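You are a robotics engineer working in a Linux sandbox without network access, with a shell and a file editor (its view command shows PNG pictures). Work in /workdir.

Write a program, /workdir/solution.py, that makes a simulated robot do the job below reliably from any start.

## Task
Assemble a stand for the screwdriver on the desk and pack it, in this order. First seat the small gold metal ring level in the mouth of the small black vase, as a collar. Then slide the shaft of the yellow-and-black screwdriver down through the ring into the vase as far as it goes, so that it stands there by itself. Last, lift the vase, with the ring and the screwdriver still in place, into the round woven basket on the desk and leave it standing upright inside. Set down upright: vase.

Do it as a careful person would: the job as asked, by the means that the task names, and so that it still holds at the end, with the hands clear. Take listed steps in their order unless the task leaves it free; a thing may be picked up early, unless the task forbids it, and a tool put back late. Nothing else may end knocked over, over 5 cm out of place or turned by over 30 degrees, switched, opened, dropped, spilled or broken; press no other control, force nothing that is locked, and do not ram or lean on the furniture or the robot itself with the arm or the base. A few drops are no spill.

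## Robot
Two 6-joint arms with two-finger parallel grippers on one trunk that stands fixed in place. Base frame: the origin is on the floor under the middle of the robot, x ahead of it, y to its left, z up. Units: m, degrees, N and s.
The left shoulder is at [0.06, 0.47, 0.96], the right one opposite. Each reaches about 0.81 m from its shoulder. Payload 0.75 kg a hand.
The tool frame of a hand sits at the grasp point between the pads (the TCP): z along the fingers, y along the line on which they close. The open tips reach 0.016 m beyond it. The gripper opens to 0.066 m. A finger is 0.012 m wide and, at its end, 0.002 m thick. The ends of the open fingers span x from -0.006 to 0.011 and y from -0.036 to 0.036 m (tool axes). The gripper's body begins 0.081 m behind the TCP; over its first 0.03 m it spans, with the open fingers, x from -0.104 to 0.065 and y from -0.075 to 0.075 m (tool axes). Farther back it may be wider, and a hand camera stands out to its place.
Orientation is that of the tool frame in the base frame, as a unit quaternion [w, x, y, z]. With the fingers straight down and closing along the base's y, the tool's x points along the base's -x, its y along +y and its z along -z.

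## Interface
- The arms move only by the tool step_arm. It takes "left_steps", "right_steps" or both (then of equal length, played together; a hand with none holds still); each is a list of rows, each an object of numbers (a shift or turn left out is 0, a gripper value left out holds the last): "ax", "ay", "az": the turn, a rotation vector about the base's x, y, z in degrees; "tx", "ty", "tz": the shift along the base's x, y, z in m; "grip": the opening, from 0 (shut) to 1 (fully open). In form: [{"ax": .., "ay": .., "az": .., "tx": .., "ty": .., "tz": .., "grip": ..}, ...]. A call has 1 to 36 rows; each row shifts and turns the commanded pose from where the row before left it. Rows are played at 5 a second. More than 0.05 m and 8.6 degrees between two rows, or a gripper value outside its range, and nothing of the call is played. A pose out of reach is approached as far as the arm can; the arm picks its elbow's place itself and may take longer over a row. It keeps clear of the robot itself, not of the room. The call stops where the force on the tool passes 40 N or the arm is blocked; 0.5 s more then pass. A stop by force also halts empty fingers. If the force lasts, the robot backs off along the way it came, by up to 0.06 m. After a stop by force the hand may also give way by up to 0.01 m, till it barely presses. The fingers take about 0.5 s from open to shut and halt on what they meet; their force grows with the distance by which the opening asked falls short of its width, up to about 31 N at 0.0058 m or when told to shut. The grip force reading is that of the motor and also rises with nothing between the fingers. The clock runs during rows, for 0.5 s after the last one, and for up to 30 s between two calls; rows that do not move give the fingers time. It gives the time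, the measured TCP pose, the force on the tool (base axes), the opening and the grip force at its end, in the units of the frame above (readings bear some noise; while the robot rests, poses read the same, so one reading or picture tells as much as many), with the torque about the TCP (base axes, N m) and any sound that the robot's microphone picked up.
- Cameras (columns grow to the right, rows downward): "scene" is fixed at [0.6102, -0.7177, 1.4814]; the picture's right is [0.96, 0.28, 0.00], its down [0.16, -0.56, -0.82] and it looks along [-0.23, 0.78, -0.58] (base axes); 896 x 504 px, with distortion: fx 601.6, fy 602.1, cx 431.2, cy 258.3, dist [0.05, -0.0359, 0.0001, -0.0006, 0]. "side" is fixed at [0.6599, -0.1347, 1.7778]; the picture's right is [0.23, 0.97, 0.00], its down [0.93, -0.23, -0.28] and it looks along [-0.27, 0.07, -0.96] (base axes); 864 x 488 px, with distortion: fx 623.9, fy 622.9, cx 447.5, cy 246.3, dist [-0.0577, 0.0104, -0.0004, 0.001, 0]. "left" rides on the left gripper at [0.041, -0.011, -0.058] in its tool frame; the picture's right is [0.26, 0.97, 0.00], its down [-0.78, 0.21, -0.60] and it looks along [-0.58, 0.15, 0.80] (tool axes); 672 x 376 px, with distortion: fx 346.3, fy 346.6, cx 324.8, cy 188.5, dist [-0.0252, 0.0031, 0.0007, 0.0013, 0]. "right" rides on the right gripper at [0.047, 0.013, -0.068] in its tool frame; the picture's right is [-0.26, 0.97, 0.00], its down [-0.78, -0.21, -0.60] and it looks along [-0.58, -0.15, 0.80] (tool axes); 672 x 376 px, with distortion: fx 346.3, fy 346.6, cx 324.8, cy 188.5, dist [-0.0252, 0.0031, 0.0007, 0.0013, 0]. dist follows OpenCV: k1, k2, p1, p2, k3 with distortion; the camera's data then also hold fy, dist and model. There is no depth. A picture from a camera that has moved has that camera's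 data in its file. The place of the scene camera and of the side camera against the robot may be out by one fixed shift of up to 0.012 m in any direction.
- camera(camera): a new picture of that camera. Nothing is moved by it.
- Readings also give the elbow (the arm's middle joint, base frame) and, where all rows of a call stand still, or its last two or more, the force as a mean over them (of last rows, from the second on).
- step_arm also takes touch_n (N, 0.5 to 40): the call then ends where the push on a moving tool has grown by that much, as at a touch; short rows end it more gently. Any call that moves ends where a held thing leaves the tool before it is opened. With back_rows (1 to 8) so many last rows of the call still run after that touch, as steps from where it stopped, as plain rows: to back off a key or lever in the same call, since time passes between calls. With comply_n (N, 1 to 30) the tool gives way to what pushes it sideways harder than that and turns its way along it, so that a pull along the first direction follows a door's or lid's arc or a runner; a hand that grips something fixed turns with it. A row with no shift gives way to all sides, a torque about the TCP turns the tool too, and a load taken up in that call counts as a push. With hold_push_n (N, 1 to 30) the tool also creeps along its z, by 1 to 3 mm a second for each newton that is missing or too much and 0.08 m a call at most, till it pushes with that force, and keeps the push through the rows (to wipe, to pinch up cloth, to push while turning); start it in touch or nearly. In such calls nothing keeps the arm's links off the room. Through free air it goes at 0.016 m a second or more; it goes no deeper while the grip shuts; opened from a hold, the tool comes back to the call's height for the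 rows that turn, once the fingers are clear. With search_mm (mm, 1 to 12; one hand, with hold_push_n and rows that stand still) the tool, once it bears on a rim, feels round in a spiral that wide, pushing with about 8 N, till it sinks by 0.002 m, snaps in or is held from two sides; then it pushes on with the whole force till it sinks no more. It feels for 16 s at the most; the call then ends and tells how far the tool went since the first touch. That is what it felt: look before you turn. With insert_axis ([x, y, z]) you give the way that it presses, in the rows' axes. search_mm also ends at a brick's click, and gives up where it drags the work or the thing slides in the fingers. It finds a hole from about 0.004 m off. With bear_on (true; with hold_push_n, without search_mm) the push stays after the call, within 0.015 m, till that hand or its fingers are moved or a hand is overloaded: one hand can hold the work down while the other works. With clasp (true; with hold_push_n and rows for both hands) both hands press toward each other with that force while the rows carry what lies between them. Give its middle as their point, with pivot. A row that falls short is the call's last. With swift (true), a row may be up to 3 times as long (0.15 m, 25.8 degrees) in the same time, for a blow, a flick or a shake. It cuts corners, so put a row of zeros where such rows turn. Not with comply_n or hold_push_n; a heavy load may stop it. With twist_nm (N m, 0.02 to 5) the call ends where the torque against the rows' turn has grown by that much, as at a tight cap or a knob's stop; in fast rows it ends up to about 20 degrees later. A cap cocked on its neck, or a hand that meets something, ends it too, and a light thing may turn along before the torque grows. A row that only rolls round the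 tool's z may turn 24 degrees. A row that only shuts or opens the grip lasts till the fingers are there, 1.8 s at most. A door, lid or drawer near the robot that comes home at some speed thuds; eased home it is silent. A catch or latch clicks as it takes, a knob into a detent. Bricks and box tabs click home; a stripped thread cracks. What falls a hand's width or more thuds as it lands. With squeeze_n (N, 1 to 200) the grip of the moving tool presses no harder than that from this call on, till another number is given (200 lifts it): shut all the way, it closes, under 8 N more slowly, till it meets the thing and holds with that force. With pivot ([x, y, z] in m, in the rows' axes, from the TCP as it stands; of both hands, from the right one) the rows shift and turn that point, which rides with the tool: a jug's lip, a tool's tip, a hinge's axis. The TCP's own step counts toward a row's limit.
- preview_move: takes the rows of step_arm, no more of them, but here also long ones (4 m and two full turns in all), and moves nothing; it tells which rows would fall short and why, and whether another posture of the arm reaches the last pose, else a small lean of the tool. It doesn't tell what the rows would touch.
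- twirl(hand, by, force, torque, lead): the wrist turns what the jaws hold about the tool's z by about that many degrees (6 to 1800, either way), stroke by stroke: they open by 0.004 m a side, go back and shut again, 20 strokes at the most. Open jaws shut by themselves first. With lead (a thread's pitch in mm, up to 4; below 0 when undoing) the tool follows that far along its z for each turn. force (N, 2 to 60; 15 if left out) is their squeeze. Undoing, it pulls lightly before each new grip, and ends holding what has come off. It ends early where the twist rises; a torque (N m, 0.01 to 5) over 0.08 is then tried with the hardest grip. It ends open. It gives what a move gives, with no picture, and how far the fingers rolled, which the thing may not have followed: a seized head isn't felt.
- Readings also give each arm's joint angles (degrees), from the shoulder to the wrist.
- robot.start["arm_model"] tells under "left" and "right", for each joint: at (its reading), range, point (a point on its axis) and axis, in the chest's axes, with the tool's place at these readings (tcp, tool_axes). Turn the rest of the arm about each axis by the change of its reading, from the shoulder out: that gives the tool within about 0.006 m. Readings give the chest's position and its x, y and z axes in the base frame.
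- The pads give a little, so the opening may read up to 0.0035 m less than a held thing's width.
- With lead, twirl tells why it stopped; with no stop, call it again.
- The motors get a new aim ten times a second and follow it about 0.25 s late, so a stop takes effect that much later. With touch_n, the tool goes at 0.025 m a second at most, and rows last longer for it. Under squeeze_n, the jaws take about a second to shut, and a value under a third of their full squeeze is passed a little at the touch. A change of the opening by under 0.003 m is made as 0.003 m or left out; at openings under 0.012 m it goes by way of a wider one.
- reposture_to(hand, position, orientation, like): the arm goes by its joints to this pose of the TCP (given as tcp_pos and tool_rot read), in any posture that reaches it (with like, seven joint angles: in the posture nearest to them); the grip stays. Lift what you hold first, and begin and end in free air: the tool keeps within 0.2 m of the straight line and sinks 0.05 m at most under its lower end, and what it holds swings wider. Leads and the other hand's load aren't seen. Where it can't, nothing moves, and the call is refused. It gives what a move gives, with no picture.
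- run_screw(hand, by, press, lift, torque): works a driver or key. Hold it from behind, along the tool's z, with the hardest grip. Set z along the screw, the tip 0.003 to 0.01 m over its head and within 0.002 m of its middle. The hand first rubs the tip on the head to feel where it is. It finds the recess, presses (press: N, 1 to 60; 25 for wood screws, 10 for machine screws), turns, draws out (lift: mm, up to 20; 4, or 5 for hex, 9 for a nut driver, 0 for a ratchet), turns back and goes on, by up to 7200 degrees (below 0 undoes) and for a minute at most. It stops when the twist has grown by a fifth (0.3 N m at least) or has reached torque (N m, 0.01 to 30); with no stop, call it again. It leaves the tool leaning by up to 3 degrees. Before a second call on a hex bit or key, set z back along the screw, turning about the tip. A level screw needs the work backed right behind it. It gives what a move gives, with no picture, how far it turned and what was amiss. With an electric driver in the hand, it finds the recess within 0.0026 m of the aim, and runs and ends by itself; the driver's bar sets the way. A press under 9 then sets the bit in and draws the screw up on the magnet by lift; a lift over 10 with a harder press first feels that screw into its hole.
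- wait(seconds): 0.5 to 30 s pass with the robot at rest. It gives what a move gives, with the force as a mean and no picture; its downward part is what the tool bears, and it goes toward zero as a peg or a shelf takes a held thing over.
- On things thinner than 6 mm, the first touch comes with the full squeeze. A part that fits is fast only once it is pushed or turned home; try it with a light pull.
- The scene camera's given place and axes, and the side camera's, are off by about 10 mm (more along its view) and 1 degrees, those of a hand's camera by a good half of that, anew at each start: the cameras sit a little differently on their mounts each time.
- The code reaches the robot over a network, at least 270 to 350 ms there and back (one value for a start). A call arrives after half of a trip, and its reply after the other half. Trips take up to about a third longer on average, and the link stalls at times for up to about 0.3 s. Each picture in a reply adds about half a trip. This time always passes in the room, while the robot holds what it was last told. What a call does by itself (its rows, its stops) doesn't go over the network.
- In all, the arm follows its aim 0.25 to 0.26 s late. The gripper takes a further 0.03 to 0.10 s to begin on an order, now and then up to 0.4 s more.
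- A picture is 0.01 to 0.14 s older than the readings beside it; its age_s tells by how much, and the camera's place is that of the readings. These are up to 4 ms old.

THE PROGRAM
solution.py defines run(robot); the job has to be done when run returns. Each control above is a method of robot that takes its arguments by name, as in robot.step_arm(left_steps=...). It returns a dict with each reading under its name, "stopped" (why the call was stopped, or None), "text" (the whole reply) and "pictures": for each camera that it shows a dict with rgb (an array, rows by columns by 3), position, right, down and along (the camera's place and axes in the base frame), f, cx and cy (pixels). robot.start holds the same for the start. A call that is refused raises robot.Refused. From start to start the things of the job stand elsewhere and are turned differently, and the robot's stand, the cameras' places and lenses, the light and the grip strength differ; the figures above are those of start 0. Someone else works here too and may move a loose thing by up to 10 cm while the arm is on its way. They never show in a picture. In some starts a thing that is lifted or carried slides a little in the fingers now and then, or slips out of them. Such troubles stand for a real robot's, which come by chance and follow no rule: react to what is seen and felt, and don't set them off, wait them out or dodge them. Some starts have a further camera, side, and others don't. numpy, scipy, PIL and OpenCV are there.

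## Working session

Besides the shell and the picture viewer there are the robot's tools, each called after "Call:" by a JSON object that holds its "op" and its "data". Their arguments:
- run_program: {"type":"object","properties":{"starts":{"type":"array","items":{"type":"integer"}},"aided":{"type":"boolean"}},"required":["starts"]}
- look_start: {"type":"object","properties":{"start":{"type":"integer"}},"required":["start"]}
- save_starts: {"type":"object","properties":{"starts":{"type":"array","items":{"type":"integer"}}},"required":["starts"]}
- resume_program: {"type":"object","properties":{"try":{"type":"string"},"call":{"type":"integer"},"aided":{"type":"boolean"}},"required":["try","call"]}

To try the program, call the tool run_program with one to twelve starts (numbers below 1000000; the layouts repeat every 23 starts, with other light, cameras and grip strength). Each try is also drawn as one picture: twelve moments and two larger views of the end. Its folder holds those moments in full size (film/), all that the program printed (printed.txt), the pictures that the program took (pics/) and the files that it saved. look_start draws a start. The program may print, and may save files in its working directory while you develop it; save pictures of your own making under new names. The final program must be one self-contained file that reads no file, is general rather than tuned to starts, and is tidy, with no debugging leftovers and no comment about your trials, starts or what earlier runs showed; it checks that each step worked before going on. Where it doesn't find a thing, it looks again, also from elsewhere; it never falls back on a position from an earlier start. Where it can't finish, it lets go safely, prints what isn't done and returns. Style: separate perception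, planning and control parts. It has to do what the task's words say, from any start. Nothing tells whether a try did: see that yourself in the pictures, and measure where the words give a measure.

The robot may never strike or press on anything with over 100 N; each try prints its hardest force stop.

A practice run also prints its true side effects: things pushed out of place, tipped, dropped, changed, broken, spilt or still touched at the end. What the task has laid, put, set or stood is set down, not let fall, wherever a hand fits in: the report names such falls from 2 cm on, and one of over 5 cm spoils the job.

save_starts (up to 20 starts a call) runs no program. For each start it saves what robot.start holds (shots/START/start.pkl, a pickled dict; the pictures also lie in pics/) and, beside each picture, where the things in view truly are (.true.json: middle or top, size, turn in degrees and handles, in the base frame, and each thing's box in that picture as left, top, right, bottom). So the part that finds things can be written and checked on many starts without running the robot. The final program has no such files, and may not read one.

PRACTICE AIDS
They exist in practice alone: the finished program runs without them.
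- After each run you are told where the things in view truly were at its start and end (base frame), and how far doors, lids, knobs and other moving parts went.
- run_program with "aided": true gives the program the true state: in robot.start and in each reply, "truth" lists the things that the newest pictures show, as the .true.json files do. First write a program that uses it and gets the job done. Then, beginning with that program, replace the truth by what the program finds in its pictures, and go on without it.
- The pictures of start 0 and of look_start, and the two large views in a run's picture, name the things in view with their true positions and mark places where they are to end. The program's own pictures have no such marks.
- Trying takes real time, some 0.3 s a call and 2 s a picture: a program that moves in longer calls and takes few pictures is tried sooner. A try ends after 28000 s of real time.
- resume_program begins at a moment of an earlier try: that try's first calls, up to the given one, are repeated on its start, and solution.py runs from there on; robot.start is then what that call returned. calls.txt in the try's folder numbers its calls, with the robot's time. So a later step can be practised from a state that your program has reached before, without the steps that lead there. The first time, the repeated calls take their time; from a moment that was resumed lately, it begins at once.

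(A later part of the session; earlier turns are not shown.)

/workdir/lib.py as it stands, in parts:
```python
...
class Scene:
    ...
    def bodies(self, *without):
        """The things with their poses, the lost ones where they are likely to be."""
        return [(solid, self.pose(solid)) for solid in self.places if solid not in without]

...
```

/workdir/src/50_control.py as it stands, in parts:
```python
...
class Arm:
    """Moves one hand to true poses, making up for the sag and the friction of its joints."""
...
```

Call:
{"op": "run_program", "data": {"starts": [44,42,57,58,59,60,61,62], "aided": true}}

```text
start 44: the program ran to its end; ended at 312 s after 205 calls; force stops 0; side effects: none; picture: runs/032_start44/film.png
truly, at the start (base frame, m): throwing ring middle [0.4, -0.04, 0.805], turned 0.0 degrees; clay vase middle [0.37, 0.08, 0.855], turned 0.0 degrees; cross screwdriver middle [0.53, -0.12, 0.815], turned 0.0 degrees; coiled basket middle [0.522, -0.243, 0.835], turned -92.0 degrees; display turntable switch middle [0.486, 0.06, 0.846], turned to -0.0 degrees (shut 0.0, open 36.0); voice fader middle [0.402, -0.37, 0.85], slid to 0.0 (shut 0.0, open 0.064); clay hen middle [0.38, 0.24, 0.848], turned -90.0 degrees; keys fader middle [0.402, -0.426, 0.85], slid to 0.0 (shut 0.0, open 0.064); voice bass knob middle [0.51, -0.37, 0.85], turned to 130.0 degrees (shut 0.0, open 260.0); tape fader middle [0.402, -0.482, 0.85], slid to 0.0 (shut 0.0, open 0.064); voice treble knob middle [0.562, -0.37, 0.85], turned to 130.0 degrees (shut 0.0, open 260.0); keys bass knob middle [0.51, -0.426, 0.85], turned to 130.0 degrees (shut 0.0, open 260.0); display turntable middle [0.59, 0.13, 0.817], turned -90.0 degrees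; display turntable plate middle [0.61, 0.13, 0.841], turned to 0.0 degrees (shut 0.0, open 360.0); keys treble knob middle [0.562, -0.426, 0.85], turned to 130.0 degrees (shut 0.0, open 260.0); voice gain knob middle [0.614, -0.37, 0.85], turned to 0.0 degrees (shut 0.0, open 260.0)
truly, at the end (base frame, m): throwing ring middle [0.525, -0.243, 0.913], turned -32.0 degrees; clay vase middle [0.525, -0.243, 0.86], turned -32.0 degrees; cross screwdriver middle [0.522, -0.24, 0.914], turned 105.0 degrees; coiled basket middle [0.522, -0.243, 0.835], turned -92.0 degrees; voice fader middle [0.402, -0.37, 0.85], slid to 0.0 (shut 0.0, open 0.064); clay hen middle [0.38, 0.24, 0.848], turned -90.0 degrees; keys fader middle [0.402, -0.426, 0.85], slid to 0.0 (shut 0.0, open 0.064); tape fader middle [0.402, -0.482, 0.85], slid to 0.0 (shut 0.0, open 0.064); voice bass knob middle [0.51, -0.37, 0.85], turned to 130.0 degrees (shut 0.0, open 260.0); main fader middle [0.402, -0.538, 0.85], slid to 0.0 (shut 0.0, open 0.064); keys bass knob middle [0.51, -0.426, 0.85], turned to 130.0 degrees (shut 0.0, open 260.0); right wardrobe door middle [0.334, 0.67, 1.14], turned to 0.0 degrees (shut 0.0, open 108.0)
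truly, parts that move: display turntable switch turns from 0 (shut) to 36 (open) degrees: -0 at the start, -0 to -0 on the way, -0 at the end; voice fader slides from 0 (shut) to 64 (open) mm: 0 at the start, 0 to 0 on the way, 0 at the end; keys fader slides from 0 (shut) to 64 (open) mm: 0 at the start, 0 to 0 on the way, 0 at the end; voice bass knob turns from 0 (shut) to 260 (open) degrees: 130 at the start, 130 to 130 on the way, 130 at the end; tape fader slides from 0 (shut) to 64 (open) mm: 0 at the start, 0 to 0 on the way, 0 at the end; voice treble knob turns from 0 (shut) to 260 (open) degrees: 130 at the start, 130 to 130 on the way, 130 at the end; keys bass knob turns from 0 (shut) to 260 (open) degrees: 130 at the start, 130 to 130 on the way, 130 at the end; display turntable plate turns from 0 (shut) to 360 (open) degrees: 0 at the start, 0 to 0 on the way, 0 at the end
205 Done: the vase stands in the basket, with the ring and the screwdriver in place.
2:get_ 42:take-r 64:seat-l 86:leve 98:take-s 121:stan-r 152:take-v 175:pack-r 200:chec

start 42: the program ran to its end; ended at 316 s after 216 calls; force stops 0; side effects: none; picture: runs/032_start42/film.png
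truly, at the start (base frame, m): throwing ring middle [0.35, 0.06, 0.805], turned 0.0 degrees; clay vase middle [0.32, 0.18, 0.855], turned 0.0 degrees; cross screwdriver middle [0.48, -0.02, 0.815], turned 0.0 degrees; coiled basket middle [0.339, -0.142, 0.835], turned 1.0 degrees; voice fader middle [0.352, -0.27, 0.85], slid to 0.0 (shut 0.0, open 0.064); display turntable switch middle [0.436, 0.16, 0.846], turned to -0.0 degrees (shut 0.0, open 36.0); clay hen middle [0.33, 0.34, 0.848], turned -90.0 degrees; keys fader middle [0.352, -0.326, 0.85], slid to 0.0 (shut 0.0, open 0.064); voice bass knob middle [0.46, -0.27, 0.85], turned to 130.0 degrees (shut 0.0, open 260.0); voice treble knob middle [0.512, -0.27, 0.85], turned to 130.0 degrees (shut 0.0, open 260.0); keys bass knob middle [0.46, -0.326, 0.85], turned to 130.0 degrees (shut 0.0, open 260.0); tape fader middle [0.352, -0.382, 0.85], slid to 0.0 (shut 0.0, open 0.064); display turntable plate middle [0.56, 0.23, 0.841], turned to 0.0 degrees (shut 0.0, open 360.0); display turntable middle [0.54, 0.23, 0.817], turned -90.0 degrees; keys treble knob middle [0.512, -0.326, 0.85], turned to 130.0 degrees (shut 0.0, open 260.0); voice gain knob middle [0.564, -0.27, 0.85], turned to 0.0 degrees (shut 0.0, open 260.0)
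truly, at the end (base frame, m): throwing ring middle [0.339, -0.143, 0.916], turned -7.0 degrees; clay vase middle [0.34, -0.143, 0.86], turned -21.0 degrees; cross screwdriver middle [0.342, -0.147, 0.917], turned -11.0 degrees; coiled basket middle [0.339, -0.142, 0.835], turned 1.0 degrees; voice fader middle [0.352, -0.27, 0.85], slid to 0.0 (shut 0.0, open 0.064); keys fader middle [0.352, -0.326, 0.85], slid to 0.0 (shut 0.0, open 0.064); tape fader middle [0.352, -0.382, 0.85], slid to 0.0 (shut 0.0, open 0.064); clay hen middle [0.33, 0.34, 0.848], turned -90.0 degrees; main fader middle [0.352, -0.438, 0.85], slid to 0.0 (shut 0.0, open 0.064); voice bass knob middle [0.46, -0.27, 0.85], turned to 130.0 degrees (shut 0.0, open 260.0); keys bass knob middle [0.46, -0.326, 0.85], turned to 130.0 degrees (shut 0.0, open 260.0); display turntable switch middle [0.436, 0.16, 0.846], turned to -0.0 degrees (shut 0.0, open 36.0); tape bass knob middle [0.46, -0.382, 0.85], turned to 130.0 degrees (shut 0.0, open 260.0); record button middle [0.36, -0.495, 0.844], slid to -0.0 (shut 0.0, open 0.003); voice treble knob middle [0.512, -0.27, 0.85], turned to 130.0 degrees (shut 0.0, open 260.0); sound mixer middle [0.46, -0.38, 0.946], turned -90.0 degrees
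truly, parts that move: voice fader slides from 0 (shut) to 64 (open) mm: 0 at the start, 0 to 0 on the way, 0 at the end; display turntable switch turns from 0 (shut) to 36 (open) degrees: -0 at the start, -0 to -0 on the way, -0 at the end; keys fader slides from 0 (shut) to 64 (open) mm: 0 at the start, 0 to 0 on the way, 0 at the end; voice bass knob turns from 0 (shut) to 260 (open) degrees: 130 at the start, 130 to 130 on the way, 130 at the end; voice treble knob turns from 0 (shut) to 260 (open) degrees: 130 at the start, 130 to 130 on the way, 130 at the end; keys bass knob turns from 0 (shut) to 260 (open) degrees: 130 at the start, 130 to 130 on the way, 130 at the end; tape fader slides from 0 (shut) to 64 (open) mm: 0 at the start, 0 to 0 on the way, 0 at the end; display turntable plate turns from 0 (shut) to 360 (open) degrees: 0 at the start, 0 to 0 on the way, 0 at the end
216 Done: the vase stands in the basket, with the ring and the screwdriver in place.
2:get_ 42:take-r 65:seat-l 89:leve 104:take-s 128:stan-r 159:take-v 185:pack-r 211:chec

start 57: the program ran to its end; ended at 337 s after 217 calls; force stops 0; side effects: none; picture: runs/032_start57/film.png
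truly, at the start (base frame, m): throwing ring middle [0.4, 0.01, 0.805], turned 0.0 degrees; clay vase middle [0.37, 0.13, 0.855], turned 0.0 degrees; cross screwdriver middle [0.53, -0.07, 0.815], turned 0.0 degrees; coiled basket middle [0.41, -0.189, 0.835], turned -94.0 degrees; clay hen middle [0.38, 0.29, 0.848], turned -90.0 degrees; voice fader middle [0.402, -0.32, 0.85], slid to 0.0 (shut 0.0, open 0.064); display turntable switch middle [0.486, 0.11, 0.846], turned to -0.0 degrees (shut 0.0, open 36.0); keys fader middle [0.402, -0.376, 0.85], slid to 0.0 (shut 0.0, open 0.064); voice bass knob middle [0.51, -0.32, 0.85], turned to 130.0 degrees (shut 0.0, open 260.0); tape fader middle [0.402, -0.432, 0.85], slid to 0.0 (shut 0.0, open 0.064); keys bass knob middle [0.51, -0.376, 0.85], turned to 130.0 degrees (shut 0.0, open 260.0); voice treble knob middle [0.562, -0.32, 0.85], turned to 130.0 degrees (shut 0.0, open 260.0); display turntable plate middle [0.61, 0.18, 0.841], turned to 0.0 degrees (shut 0.0, open 360.0); display turntable middle [0.59, 0.18, 0.817], turned -90.0 degrees
truly, at the end (base frame, m): throwing ring middle [0.411, -0.192, 0.913], turned -22.0 degrees; clay vase middle [0.411, -0.192, 0.86], turned -22.0 degrees; cross screwdriver middle [0.407, -0.193, 0.914], turned -170.0 degrees; coiled basket middle [0.41, -0.189, 0.835], turned -94.0 degrees; voice fader middle [0.402, -0.32, 0.85], slid to 0.0 (shut 0.0, open 0.064); keys fader middle [0.402, -0.376, 0.85], slid to 0.0 (shut 0.0, open 0.064); clay hen middle [0.38, 0.29, 0.848], turned -90.0 degrees; tape fader middle [0.402, -0.432, 0.85], slid to 0.0 (shut 0.0, open 0.064); main fader middle [0.402, -0.488, 0.85], slid to 0.0 (shut 0.0, open 0.064); voice bass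 knob middle [0.51, -0.32, 0.85], turned to 130.0 degrees (shut 0.0, open 260.0); keys bass knob middle [0.51, -0.376, 0.85], turned to 130.0 degrees (shut 0.0, open 260.0); tape bass knob middle [0.51, -0.432, 0.85], turned to 130.0 degrees (shut 0.0, open 260.0); record button middle [0.41, -0.545, 0.844], slid to -0.0 (shut 0.0, open 0.003); display turntable switch middle [0.486, 0.11, 0.846], turned to -0.0 degrees (shut 0.0, open 36.0); voice treble knob middle [0.562, -0.32, 0.85], turned to 130.0 degrees (shut 0.0, open 260.0); sound mixer middle [0.51, -0.43, 0.946], turned -90.0 degrees
truly, parts that move: voice fader slides from 0 (shut) to 64 (open) mm: 0 at the start, 0 to 0 on the way, 0 at the end; display turntable switch turns from 0 (shut) to 36 (open) degrees: -0 at the start, -0 to -0 on the way, -0 at the end; keys fader slides from 0 (shut) to 64 (open) mm: 0 at the start, 0 to 0 on the way, 0 at the end; voice bass knob turns from 0 (shut) to 260 (open) degrees: 130 at the start, 130 to 130 on the way, 130 at the end; tape fader slides from 0 (shut) to 64 (open) mm: 0 at the start, 0 to 0 on the way, 0 at the end; keys bass knob turns from 0 (shut) to 260 (open) degrees: 130 at the start, 130 to 130 on the way, 130 at the end; voice treble knob turns from 0 (shut) to 260 (open) degrees: 130 at the start, 130 to 130 on the way, 130 at the end; display turntable plate turns from 0 (shut) to 360 (open) degrees: 0 at the start, 0 to 0 on the way, 0 at the end
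217 Done: the vase stands in the basket, with the ring and the screwdriver in place.
2:get_ 42:take-r 69:seat-l 95:leve 112:take-s 135:stan-r 165:take-v 188:pack-r 212:chec

start 58: the program ran to its end; ended at 324 s after 210 calls; force stops 0; side effects: none; picture: runs/032_start58/film.png
truly, at the start (base frame, m): throwing ring middle [0.45, 0.01, 0.805], turned 0.0 degrees; clay vase middle [0.42, 0.13, 0.855], turned 0.0 degrees; cross screwdriver middle [0.58, -0.07, 0.815], turned 0.0 degrees; coiled basket middle [0.469, -0.179, 0.835], turned 179.0 degrees; clay hen middle [0.43, 0.29, 0.848], turned -90.0 degrees; display turntable switch middle [0.536, 0.11, 0.846], turned to -0.0 degrees (shut 0.0, open 36.0); voice fader middle [0.452, -0.32, 0.85], slid to 0.0 (shut 0.0, open 0.064); keys fader middle [0.452, -0.376, 0.85], slid to 0.0 (shut 0.0, open 0.064); voice bass knob middle [0.56, -0.32, 0.85], turned to 130.0 degrees (shut 0.0, open 260.0); tape fader middle [0.452, -0.432, 0.85], slid to 0.0 (shut 0.0, open 0.064); display turntable plate middle [0.66, 0.18, 0.841], turned to 0.0 degrees (shut 0.0, open 360.0); display turntable middle [0.64, 0.18, 0.817], turned -90.0 degrees
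truly, at the end (base frame, m): throwing ring middle [0.468, -0.178, 0.913], turned -24.0 degrees; clay vase middle [0.468, -0.178, 0.86], turned -24.0 degrees; cross screwdriver middle [0.465, -0.179, 0.914], turned -154.0 degrees; coiled basket middle [0.469, -0.179, 0.835], turned 179.0 degrees; voice fader middle [0.452, -0.32, 0.85], slid to 0.0 (shut 0.0, open 0.064); clay hen middle [0.43, 0.29, 0.848], turned -90.0 degrees; keys fader middle [0.452, -0.376, 0.85], slid to 0.0 (shut 0.0, open 0.064); tape fader middle [0.452, -0.432, 0.85], slid to 0.0 (shut 0.0, open 0.064); main fader middle [0.452, -0.488, 0.85], slid to 0.0 (shut 0.0, open 0.064)
truly, parts that move: display turntable switch turns from 0 (shut) to 36 (open) degrees: -0 at the start, -0 to -0 on the way, -0 at the end; voice fader slides from 0 (shut) to 64 (open) mm: 0 at the start, 0 to 0 on the way, 0 at the end; keys fader slides from 0 (shut) to 64 (open) mm: 0 at the start, 0 to 0 on the way, 0 at the end; voice bass knob turns from 0 (shut) to 260 (open) degrees: 130 at the start, 130 to 130 on the way, 130 at the end; tape fader slides from 0 (shut) to 64 (open) mm: 0 at the start, 0 to 0 on the way, 0 at the end; display turntable plate turns from 0 (shut) to 360 (open) degrees: 0 at the start, 0 to 0 on the way, 0 at the end; main fader slides from 0 (shut) to 64 (open) mm: 0 at the start, 0 to 0 on the way, 0 at the end; voice treble knob turns from 0 (shut) to 260 (open) degrees: 130 at the start, 130 to 130 on the way, 130 at the end
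210 Done: the vase stands in the basket, with the ring and the screwdriver in place.
2:get_ 42:take-r 67:seat-l 90:leve 102:take-s 125:stan-r 154:take-v 180:pack-r 205:chec

start 59: the program ran to its end; ended at 313 s after 210 calls; force stops 0; side effects: none; picture: runs/032_start59/film.png
truly, at the start (base frame, m): throwing ring middle [0.4, 0.01, 0.805], turned 0.0 degrees; clay vase middle [0.37, 0.13, 0.855], turned 0.0 degrees; cross screwdriver middle [0.53, -0.07, 0.815], turned 0.0 degrees; coiled basket middle [0.541, -0.181, 0.835], turned 179.0 degrees; display turntable switch middle [0.486, 0.11, 0.846], turned to -0.0 degrees (shut 0.0, open 36.0); clay hen middle [0.38, 0.29, 0.848], turned -90.0 degrees; voice fader middle [0.402, -0.32, 0.85], slid to 0.0 (shut 0.0, open 0.064); keys fader middle [0.402, -0.376, 0.85], slid to 0.0 (shut 0.0, open 0.064); voice bass knob middle [0.51, -0.32, 0.85], turned to 130.0 degrees (shut 0.0, open 260.0); display turntable middle [0.59, 0.18, 0.817], turned -90.0 degrees; display turntable plate middle [0.61, 0.18, 0.841], turned to 0.0 degrees (shut 0.0, open 360.0)
truly, at the end (base frame, m): throwing ring middle [0.544, -0.183, 0.913], turned -28.0 degrees; clay vase middle [0.544, -0.183, 0.86], turned -28.0 degrees; cross screwdriver middle [0.545, -0.186, 0.914], turned -23.0 degrees; coiled basket middle [0.541, -0.181, 0.835], turned 179.0 degrees; voice fader middle [0.402, -0.32, 0.85], slid to 0.0 (shut 0.0, open 0.064); clay hen middle [0.38, 0.29, 0.848], turned -90.0 degrees; keys fader middle [0.402, -0.376, 0.85], slid to 0.0 (shut 0.0, open 0.064); tape fader middle [0.402, -0.432, 0.85], slid to 0.0 (shut 0.0, open 0.064); main fader middle [0.402, -0.488, 0.85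], slid to 0.0 (shut 0.0, open 0.064); voice bass knob middle [0.51, -0.32, 0.85], turned to 130.0 degrees (shut 0.0, open 260.0); keys bass knob middle [0.51, -0.376, 0.85], turned to 130.0 degrees (shut 0.0, open 260.0); display turntable switch middle [0.486, 0.11, 0.846], turned to -0.0 degrees (shut 0.0, open 36.0)
truly, parts that move: display turntable switch turns from 0 (shut) to 36 (open) degrees: -0 at the start, -0 to -0 on the way, -0 at the end; voice fader slides from 0 (shut) to 64 (open) mm: 0 at the start, 0 to 0 on the way, 0 at the end; keys fader slides from 0 (shut) to 64 (open) mm: 0 at the start, 0 to 0 on the way, 0 at the end; voice bass knob turns from 0 (shut) to 260 (open) degrees: 130 at the start, 130 to 130 on the way, 130 at the end; display turntable plate turns from 0 (shut) to 360 (open) degrees: 0 at the start, 0 to 0 on the way, 0 at the end; tape fader slides from 0 (shut) to 64 (open) mm: 0 at the start, 0 to 0 on the way, 0 at the end; main fader slides from 0 (shut) to 64 (open) mm: 0 at the start, 0 to 0 on the way, 0 at the end; keys bass knob turns from 0 (shut) to 260 (open) degrees: 130 at the start, 130 to 130 on the way, 130 at the end
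210 Done: the vase stands in the basket, with the ring and the screwdriver in place.
2:get_ 42:take-r 64:seat-l 89:leve 101:take-s 124:stan-r 157:take-v 180:pack-r 205:chec

start 60: the program ran to its end; ended at 573 s after 365 calls; force stops 3, the hardest at 40 N; side effects: clay vase tipped; picture: runs/032_start60/film.png
truly, at the start (base frame, m): throwing ring middle [0.4, 0.06, 0.805], turned 0.0 degrees; clay vase middle [0.37, 0.18, 0.855], turned 0.0 degrees; cross screwdriver middle [0.53, -0.02, 0.815], turned 0.0 degrees; coiled basket middle [0.469, -0.144, 0.835], turned -175.0 degrees; display turntable switch middle [0.486, 0.16, 0.846], turned to -0.0 degrees (shut 0.0, open 36.0); clay hen middle [0.38, 0.34, 0.848], turned -90.0 degrees; voice fader middle [0.402, -0.27, 0.85], slid to 0.0 (shut 0.0, open 0.064); keys fader middle [0.402, -0.326, 0.85], slid to 0.0 (shut 0.0, open 0.064); voice bass knob middle [0.51, -0.27, 0.85], turned to 130.0 degrees (shut 0.0, open 260.0); display turntable plate middle [0.61, 0.23, 0.841], turned to 0.0 degrees (shut 0.0, open 360.0); display turntable middle [0.59, 0.23, 0.817], turned -90.0 degrees; tape fader middle [0.402, -0.382, 0.85], slid to 0.0 (shut 0.0, open 0.064); voice treble knob middle [0.562, -0.27, 0.85], turned to 130.0 degrees (shut 0.0, open 260.0)
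truly, at the end (base frame, m): throwing ring middle [0.449, 0.118, 0.805], turned 83.0 degrees; clay vase middle [0.414, 0.157, 0.841], turned 12.0 degrees; cross screwdriver middle [0.359, 0.099, 0.816], turned 87.0 degrees; coiled basket middle [0.493, -0.169, 0.835], turned 158.0 degrees; voice fader middle [0.402, -0.27, 0.85], slid to 0.0 (shut 0.0, open 0.064); keys fader middle [0.402, -0.326, 0.85], slid to 0.0 (shut 0.0, open 0.064); tape fader middle [0.402, -0.382, 0.85], slid to 0.0 (shut 0.0, open 0.064); clay hen middle [0.38, 0.34, 0.848], turned -90.0 degrees; main fader middle [0.402, -0.438, 0.85], slid to 0.0 (shut 0.0, open 0.064); voice bass knob middle [0.51, -0.27, 0.85], turned to 130.0 degrees (shut 0.0, open 260.0); keys bass knob middle [0.51, -0.326, 0.85], turned to 130.0 degrees (shut 0.0, open 260.0); record button middle [0.41, -0.495, 0.844], slid to -0.0 (shut 0.0, open 0.003); tape bass knob middle [0.51, -0.382, 0.85], turned to 130.0 degrees (shut 0.0, open 260.0); display turntable switch middle [0.486, 0.16, 0.846], turned to -0.0 degrees (shut 0.0, open 36.0); sound mixer middle [0.51, -0.38, 0.946], turned -90.0 degrees; main bass knob middle [0.51, -0.438, 0.85], turned to 130.0 degrees (shut 0.0, open 260.0)
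truly, parts that move: display turntable switch turns from 0 (shut) to 36 (open) degrees: -0 at the start, -0 to -0 on the way, -0 at the end; voice fader slides from 0 (shut) to 64 (open) mm: 0 at the start, 0 to 0 on the way, 0 at the end; keys fader slides from 0 (shut) to 64 (open) mm: 0 at the start, 0 to 0 on the way, 0 at the end; voice bass knob turns from 0 (shut) to 260 (open) degrees: 130 at the start, 130 to 130 on the way, 130 at the end; display turntable plate turns from 0 (shut) to 360 (open) degrees: 0 at the start, 0 to 0 on the way, 0 at the end; tape fader slides from 0 (shut) to 64 (open) mm: 0 at the start, 0 to 0 on the way, 0 at the end; voice treble knob turns from 0 (shut) to 260 (open) degrees: 130 at the start, 130 to 130 on the way, 130 at the end; main fader slides from 0 (shut) to 64 (open) mm: 0 at the start, 0 to 0 on the way, 0 at the end
191 Setback: the right arm was stopped in row 4 (right hand): the force on the tool passed its limit at 40 N (the readings are from after the stop); the commanded pose is now the measured one.
214 Setback: the basket is no longer where it was.
271 Setback: the screwdriver is not seen in the vase.
281 Setback: the basket is no longer where it was.
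292 Setback: the vase is no longer where it was.
328 Setback: the ring no longer sits level in the vase.
364 Setback: there is no way to take the ring.
364 Setback: there is no way to take the ring.
364 Setback: there is no way to take the ring.
364 Setback: there is no way to take the ring.
364 Setback: there is no way to take the ring.
365 Not done: seating the ring level in the vase's mouth.
365 Not done: standing the screwdriver in the vase.
365 Not done: standing the vase in the basket.
2:get_ 42:take-r 67:seat-l 94:leve 106:take-s 128:stan-l 158:take-v 191:pack-r 216:find 220:put_-r 271:find 276:take-s 282:find 287:take-s 293:find 298:take-s 323:stan-r 329:find 351:put_-r 359:find 364:take-r 364:take-r 364:take-r 364:take-r 364:take-r

start 61: the program ran to its end; ended at 488 s after 323 calls; force stops 12, the hardest at 51 N; side effects: none; picture: runs/032_start61/film.png
truly, at the start (base frame, m): throwing ring middle [0.4, 0.01, 0.805], turned 0.0 degrees; clay vase middle [0.37, 0.13, 0.855], turned 0.0 degrees; cross screwdriver middle [0.53, -0.07, 0.815], turned 0.0 degrees; coiled basket middle [0.38, -0.187, 0.835], turned -170.0 degrees; display turntable switch middle [0.486, 0.11, 0.846], turned to -0.0 degrees (shut 0.0, open 36.0); clay hen middle [0.38, 0.29, 0.848], turned -90.0 degrees; voice fader middle [0.402, -0.32, 0.85], slid to 0.0 (shut 0.0, open 0.064); keys fader middle [0.402, -0.376, 0.85], slid to 0.0 (shut 0.0, open 0.064); voice bass knob middle [0.51, -0.32, 0.85], turned to 130.0 degrees (shut 0.0, open 260.0); display turntable middle [0.59, 0.18, 0.817], turned -90.0 degrees; display turntable plate middle [0.61, 0.18, 0.841], turned to 0.0 degrees (shut 0.0, open 360.0); tape fader middle [0.402,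 -0.432, 0.85], slid to 0.0 (shut 0.0, open 0.064)
truly, at the end (base frame, m): throwing ring middle [0.374, -0.195, 0.913], turned -23.0 degrees; clay vase middle [0.374, -0.195, 0.86], turned -24.0 degrees; cross screwdriver middle [0.377, -0.199, 0.914], turned -6.0 degrees; coiled basket middle [0.38, -0.187, 0.835], turned -170.0 degrees; voice fader middle [0.402, -0.32, 0.85], slid to 0.0 (shut 0.0, open 0.064); clay hen middle [0.38, 0.29, 0.848], turned -90.0 degrees; keys fader middle [0.402, -0.376, 0.85], slid to 0.0 (shut 0.0, open 0.064); tape fader middle [0.402, -0.432, 0.85], slid to 0.0 (shut 0.0, open 0.064); main fader middle [0.402, -0.488, 0.85], slid to 0.0 (shut 0.0, open 0.064); voice bass knob middle [0.51, -0.32, 0.85], turned to 130.0 degrees (shut 0.0, open 260.0); keys bass knob middle [0.51, -0.376, 0.85], turned to 130.0 degrees (shut 0.0, open 260.0); display turntable switch middle [0.492, 0.105, 0.846], turned to -0.0 degrees (shut 0.0, open 36.0)
truly, parts that move: display turntable switch turns from 0 (shut) to 36 (open) degrees: -0 at the start, -0 to -0 on the way, -0 at the end; voice fader slides from 0 (shut) to 64 (open) mm: 0 at the start, 0 to 0 on the way, 0 at the end; keys fader slides from 0 (shut) to 64 (open) mm: 0 at the start, 0 to 0 on the way, 0 at the end; voice bass knob turns from 0 (shut) to 260 (open) degrees: 130 at the start, 130 to 130 on the way, 130 at the end; display turntable plate turns from 0 (shut) to 360 (open) degrees: 0 at the start, -0.7 to 0.1 on the way, -0.6 at the end; tape fader slides from 0 (shut) to 64 (open) mm: 0 at the start, 0 to 0 on the way, 0 at the end; main fader slides from 0 (shut) to 64 (open) mm: 0 at the start, 0 to 0 on the way, 0 at the end; keys bass knob turns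 from 0 (shut) to 260 (open) degrees: 130 at the start, 130 to 130 on the way, 130 at the end
129 Setback: the screwdriver is no longer where it was.
158 Setback: the right arm was stopped in row 32 (right hand): the force on the tool passed its limit at 40 N (the readings are from after the stop); the commanded pose is now the measured one.
165 Setback: the load has slipped out of the right hand.
210 Setback: the fingers did not get a good grip on the screwdriver.
323 Done: the vase stands in the basket, with the ring and the screwdriver in place.
2:get_ 42:take-r 70:seat-l 101:leve 118:take-s 130:find 135:take-s 158:stan-r 167:find 172:take-s 211:find 216:take-s 239:stan-l 270:take-v 294:pack-r 318:chec

start 62: the program ran to its end; ended at 334 s after 220 calls; force stops 0; side effects: none; picture: runs/032_start62/film.png
truly, at the start (base frame, m): throwing ring middle [0.4, 0.01, 0.805], turned 0.0 degrees; clay vase middle [0.37, 0.13, 0.855], turned 0.0 degrees; cross screwdriver middle [0.53, -0.07, 0.815], turned 0.0 degrees; coiled basket middle [0.388, -0.188, 0.835], turned 179.0 degrees; clay hen middle [0.38, 0.29, 0.848], turned -90.0 degrees; display turntable switch middle [0.486, 0.11, 0.846], turned to -0.0 degrees (shut 0.0, open 36.0); voice fader middle [0.402, -0.32, 0.85], slid to 0.0 (shut 0.0, open 0.064); display turntable plate middle [0.61, 0.18, 0.841], turned to 0.0 degrees (shut 0.0, open 360.0); display turntable middle [0.59, 0.18, 0.817], turned -90.0 degrees; keys fader middle [0.402, -0.376, 0.85], slid to 0.0 (shut 0.0, open 0.064); voice bass knob middle [0.51, -0.32, 0.85], turned to 130.0 degrees (shut 0.0, open 260.0)
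truly, at the end (base frame, m): throwing ring middle [0.387, -0.19, 0.914], turned -27.0 degrees; clay vase middle [0.387, -0.19, 0.86], turned -25.0 degrees; cross screwdriver middle [0.385, -0.191, 0.915], turned -36.0 degrees; coiled basket middle [0.388, -0.188, 0.835], turned 179.0 degrees; voice fader middle [0.402, -0.32, 0.85], slid to 0.0 (shut 0.0, open 0.064); keys fader middle [0.402, -0.376, 0.85], slid to 0.0 (shut 0.0, open 0.064); clay hen middle [0.38, 0.29, 0.848], turned -90.0 degrees; tape fader middle [0.402, -0.432, 0.85], slid to 0.0 (shut 0.0, open 0.064); main fader middle [0.402, -0.488, 0.85], slid to 0.0 (shut 0.0, open 0.064); voice bass knob middle [0.51, -0.32, 0.85], turned to 130.0 degrees (shut 0.0, open 260.0); keys bass knob middle [0.51, -0.376, 0.85], turned to 130.0 degrees (shut 0.0, open 260.0); display turntable switch middle [0.486, 0.11, 0.846], turned to -0.0 degrees (shut 0.0, open 36.0); voice treble knob middle [0.562, -0.32, 0.85], turned to 130.0 degrees (shut 0.0, open 260.0); record button middle [0.41, -0.545, 0.844], slid to -0.0 (shut 0.0, open 0.003)
truly, parts that move: display turntable switch turns from 0 (shut) to 36 (open) degrees: -0 at the start, -0 to -0 on the way, -0 at the end; voice fader slides from 0 (shut) to 64 (open) mm: 0 at the start, 0 to 0 on the way, 0 at the end; display turntable plate turns from 0 (shut) to 360 (open) degrees: 0 at the start, 0 to 0 on the way, 0 at the end; keys fader slides from 0 (shut) to 64 (open) mm: 0 at the start, 0 to 0 on the way, 0 at the end; voice bass knob turns from 0 (shut) to 260 (open) degrees: 130 at the start, 130 to 130 on the way, 130 at the end; tape fader slides from 0 (shut) to 64 (open) mm: 0 at the start, 0 to 0 on the way, 0 at the end; main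 fader slides from 0 (shut) to 64 (open) mm: 0 at the start, 0 to 0 on the way, 0 at the end; keys bass knob turns from 0 (shut) to 260 (open) degrees: 130 at the start, 130 to 130 on the way, 130 at the end
220 Done: the vase stands in the basket, with the ring and the screwdriver in place.
2:get_ 42:take-r 69:seat-l 91:leve 109:take-s 132:stan-r 167:take-v 191:pack-r 215:chec
```

```bash
cd /workdir
cat tl.py; python3 tl.py 032_start60 176 272 right vase bask | cut -c1-170
```

```text
from off import *
r=Run(sys.argv[1]); a,b=int(sys.argv[2]),int(sys.argv[3]); h=sys.argv[4]; names=sys.argv[5:]; T={}; last=None
for i,(n,k,x) in enumerate(r.log):
    for t in x.get('truth') or []: T[t['name']]=t
    if not a<=i<=b: continue
    tr=' '.join(f"{nm[:4]}{t['centre']}{t['tilt']}".replace(', ',',') for nm in names for q,t in T.items() if q.endswith(nm)); new=tr!=last; last=tr
    if n=='camera':
        if new: print(i,'  look',tr)
    else:
        q=reading_joints(x,h); p=r.chains[h].true_pose(q)
        print(i,n[:4],len(k.get(h+'_steps',[])),'t%.0f'%x['time_s'],p.p.round(4),'w%.4f'%x[h+'_gripper_width'],'F',np.round(x[h+'_ft_force']).astype(int),(x['stopped'] or '')[:60],x.get('sound') or '',tr if new else '')
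176 step 2 t268 [0.3783 0.1795 0.8921] w0.0432 F [ -6 -15   4]   vase[0.372,0.179,0.855]0
177 step 4 t269 [0.3782 0.1795 0.892 ] w0.0432 F [10 20 -5]   
178 step 4 t271 [0.3779 0.1764 0.8913] w0.0430 F [ 13  24 -11]   vase[0.372,0.176,0.856]0
179 step 4 t272 [0.3752 0.1757 0.8929] w0.0430 F [ 10  20 -21]   vase[0.37,0.173,0.856]1
180 step 4 t274 [0.377  0.1748 0.8979] w0.0430 F [ 1  0 -1] stopped in row 4 (right hand): the force on the tool passed   vase[0.371,0.171,0.861]3
181 repo 0 t275 [0.3777 0.1757 0.8996] w0.0430 F [ 4 10 -4]   vase[0.372,0.172,0.863]2
182 step 4 t277 [0.3779 0.1756 0.8996] w0.0430 F [10 18 -8]   
183 step 4 t279 [0.3772 0.1762 0.9013] w0.0430 F [  9  18 -15]   vase[0.372,0.173,0.865]2
184 step 4 t280 [0.3774 0.1782 0.9063] w0.0430 F [ 10  18 -20]   vase[0.372,0.176,0.869]2
185 step 4 t282 [0.3775 0.1776 0.9073] w0.0430 F [2 2 0] stopped in row 4 (right hand): the force on the tool passed   vase[0.372,0.175,0.87]2
186 repo 0 t283 [0.3778 0.1787 0.9091] w0.0430 F [ 6 12 -3]   vase[0.372,0.176,0.872]2
187 step 4 t285 [0.3778 0.1785 0.9086] w0.0430 F [ 8 20 -5]   vase[0.372,0.176,0.871]2
188 step 4 t286 [0.3778 0.1781 0.9078] w0.0430 F [ 9 22 -9]   
189 step 4 t288 [0.3786 0.1779 0.9103] w0.0430 F [  8  18 -10]   vase[0.373,0.175,0.873]2
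190 step 4 t290 [0.3781 0.1787 0.9121] w0.0430 F [-2 -7 -2] stopped in row 4 (right hand): the force on the tool passed   vase[0.373,0.176,0.875]1
191 repo 0 t291 [0.3785 0.1784 0.9121] w0.0430 F [ 0 -1 -4]   
192 step 4 t293 [0.3787 0.1787 0.9131] w0.0430 F [  3  10 -12]   vase[0.373,0.177,0.877]1
193 step 4 t294 [0.3772 0.1803 0.9186] w0.0430 F [  4   9 -17]   vase[0.373,0.177,0.882]2
194 step 4 t296 [0.3775 0.1796 0.9229] w0.0430 F [  8  21 -21]   vase[0.372,0.176,0.886]3
195 step 4 t298 [0.3772 0.181  0.9323] w0.0430 F [ 12  28 -23]   vase[0.373,0.176,0.895]4
196 step 4 t300 [0.3759 0.1772 0.9269] w0.0430 F [-4 -9 -9]   vase[0.37,0.172,0.89]6
197 step 1 t301 [0.3759 0.1772 0.9269] w0.0430 F [-4 -8 -9]   vase[0.37,0.172,0.891]6
198 step 4 t303 [0.3773 0.1701 0.9132] w0.0430 F [12 30 -7]   vase[0.37,0.164,0.877]7
199 step 4 t304 [0.3795 0.1608 0.9102] w0.0430 F [15 29 -8]   vase[0.373,0.154,0.874]7
200 step 4 t306 [0.3831 0.151  0.9095] w0.0430 F [13 28 -9]   vase[0.377,0.145,0.874]7
201 step 4 t307 [0.3851 0.1399 0.909 ] w0.0430 F [13 27 -8]   vase[0.379,0.134,0.873]7
202 step 4 t309 [0.3924 0.1161 0.9078] w0.0427 F [12 24 -8]   vase[0.386,0.111,0.872]7
203 step 4 t311 [0.4019 0.0808 0.9129] w0.0449 F [11 21 -7]   vase[0.397,0.084,0.858]6
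204 step 4 t312 [0.4126 0.044  0.9133] w0.0449 F [ 11  17 -10]   vase[0.407,0.049,0.858]7
205 step 4 t314 [0.4224 0.0088 0.911 ] w0.0449 F [ 13  15 -10]   vase[0.414,0.018,0.858]6
206 step 4 t316 [ 0.4337 -0.0304  0.9148] w0.0449 F [13 16 -9]   vase[0.431,-0.027,0.858]6
207 step 4 t317 [ 0.4452 -0.0661  0.9156] w0.0449 F [12 15 -9]   vase[0.444,-0.062,0.859]7
208 step 4 t319 [ 0.4523 -0.0952  0.929 ] w0.0456 F [ 11  15 -12]   vase[0.467,-0.072,0.876]33
209 step 4 t321 [ 0.4561 -0.1155  0.9505] w0.0458 F [13 26 -4]   vase[0.478,-0.082,0.905]47
210 step 2 t322 [ 0.4564 -0.118   0.953 ] w0.0458 F [13 32 -2]   vase[0.479,-0.084,0.909]48
212   look vase[0.48,-0.084,0.909]48
214   look vase[0.48,-0.084,0.91]48
215 step 4 t326 [ 0.4656 -0.1374  0.9906] w0.0458 F [-1 13 -1]   vase[0.49,-0.103,0.947]50
216 step 1 t327 [ 0.466  -0.1384  0.9922] w0.0458 F [-1 13 -2]   vase[0.491,-0.104,0.948]50
218   look vase[0.491,-0.104,0.949]50
219   look vase[0.492,-0.104,0.949]50
221 step 4 t332 [ 0.4646 -0.1202  0.9608] w0.0458 F [-8 -1  1]   vase[0.487,-0.088,0.915]45
222 step 4 t333 [ 0.4527 -0.0901  0.9415] w0.0458 F [-11 -11  -1]   vase[0.469,-0.063,0.891]37
223 step 4 t335 [ 0.4399 -0.049   0.9356] w0.0458 F [-12 -11  -2]   vase[0.453,-0.02,0.886]37
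224 step 4 t336 [ 0.428  -0.008   0.9315] w0.0458 F [-12 -11  -1]   vase[0.437,0.023,0.883]37
225 step 4 t338 [0.415  0.0304 0.9261] w0.0458 F [ -9 -16  -1]   vase[0.425,0.059,0.877]37
226 step 4 t340 [0.4014 0.0701 0.9224] w0.0458 F [-10 -18  -2]   vase[0.407,0.1,0.873]36
227 step 4 t341 [0.3896 0.1082 0.9175] w0.0458 F [ -9 -19  -1]   vase[0.394,0.139,0.87]36
228 step 4 t343 [0.3826 0.1322 0.9151] w0.0458 F [-11 -20  -1]   vase[0.386,0.163,0.868]36
229 step 4 t345 [0.3804 0.1435 0.9136] w0.0458 F [-10 -23  -2]   vase[0.383,0.174,0.866]36
230 step 4 t346 [0.3779 0.1499 0.9025] w0.0458 F [1 2 5]   vase[0.38,0.187,0.858]42
231 step 2 t348 [0.3789 0.1494 0.9013] w0.0458 F [ 0 -3  8]   vase[0.379,0.188,0.857]43
232 step 2 t349 [0.3769 0.1508 0.9008] w0.0456 F [2 2 5]   vase[0.378,0.189,0.857]43
233 step 4 t350 [0.3778 0.152  0.9005] w0.0456 F [ -9 -18  12]   vase[0.379,0.19,0.857]43
234 step 2 t352 [0.3781 0.1522 0.9011] w0.0456 F [-2 -7 13]   vase[0.378,0.191,0.857]43
235 step 2 t354 [0.3781 0.1521 0.9011] w0.0658 F [0 0 0]   vase[0.379,0.191,0.857]43
236 step 7 t356 [0.3391 0.0814 0.907 ] w0.0658 F [10 17 -6]   vase[0.387,0.155,0.834]102
237 step 15 t360 [ 0.205  -0.2563  1.0584] w0.0658 F [ 8 10  5]   
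238 step 0 t363 [ 0.2046 -0.2569  1.0577] w0.0658 F [8 8 2]   
240 step 0 t365 [ 0.2039 -0.2571  1.0576] w0.0658 F [6 8 2]   
242 step 0 t369 [ 0.2036 -0.2575  1.0574] w0.0658 F [5 6 1]   
244 step 0 t373 [ 0.2037 -0.2579  1.0574] w0.0658 F [5 6 1]   
246 step 0 t376 [ 0.2034 -0.2584  1.0572] w0.0658 F [4 6 0]   
248 step 0 t379 [ 0.2034 -0.2584  1.0572] w0.0658 F [4 5 0]   
250 step 0 t382 [ 0.2033 -0.2585  1.0576] w0.0658 F [4 5 0]   
252 step 0 t384 [ 0.2033 -0.2585  1.0576] w0.0658 F [ 3  4 -1]   
254 step 0 t390 [ 0.203  -0.2589  1.058 ] w0.0658 F [2 4 0]   
255 step 16 t396 [ 0.384  -0.0542  1.1096] w0.0658 F [-4 -6  0]   
257 step 7 t399 [ 0.4137 -0.0435  1.1592] w0.0658 F [-17 -13 -12]   
259 step 7 t402 [ 0.4272 -0.083   1.1648] w0.0658 F [14 12  5]   
261 step 32 t409 [ 0.403  -0.16    1.1451] w0.0658 F [-15 -18 -17]   
263 step 9 t412 [ 0.4202 -0.236   1.1044] w0.0658 F [12 12  7]   
265 step 9 t416 [ 0.4691 -0.0817  1.1399] w0.0658 F [-10 -19  -9]   
267 step 9 t419 [ 0.3646 -0.1663  1.1112] w0.0658 F [10 18  4]   
269 step 5 t421 [ 0.3766 -0.1773  1.1327] w0.0658 F [ 7 18  5]   
271 step 10 t424 [ 0.2043 -0.2603  1.0803] w0.0658 F [ 6 11  8]   
272 step 3 t428 [ 0.2048 -0.2575  1.1113] w0.0658 F [ 3  1 -8]   
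```

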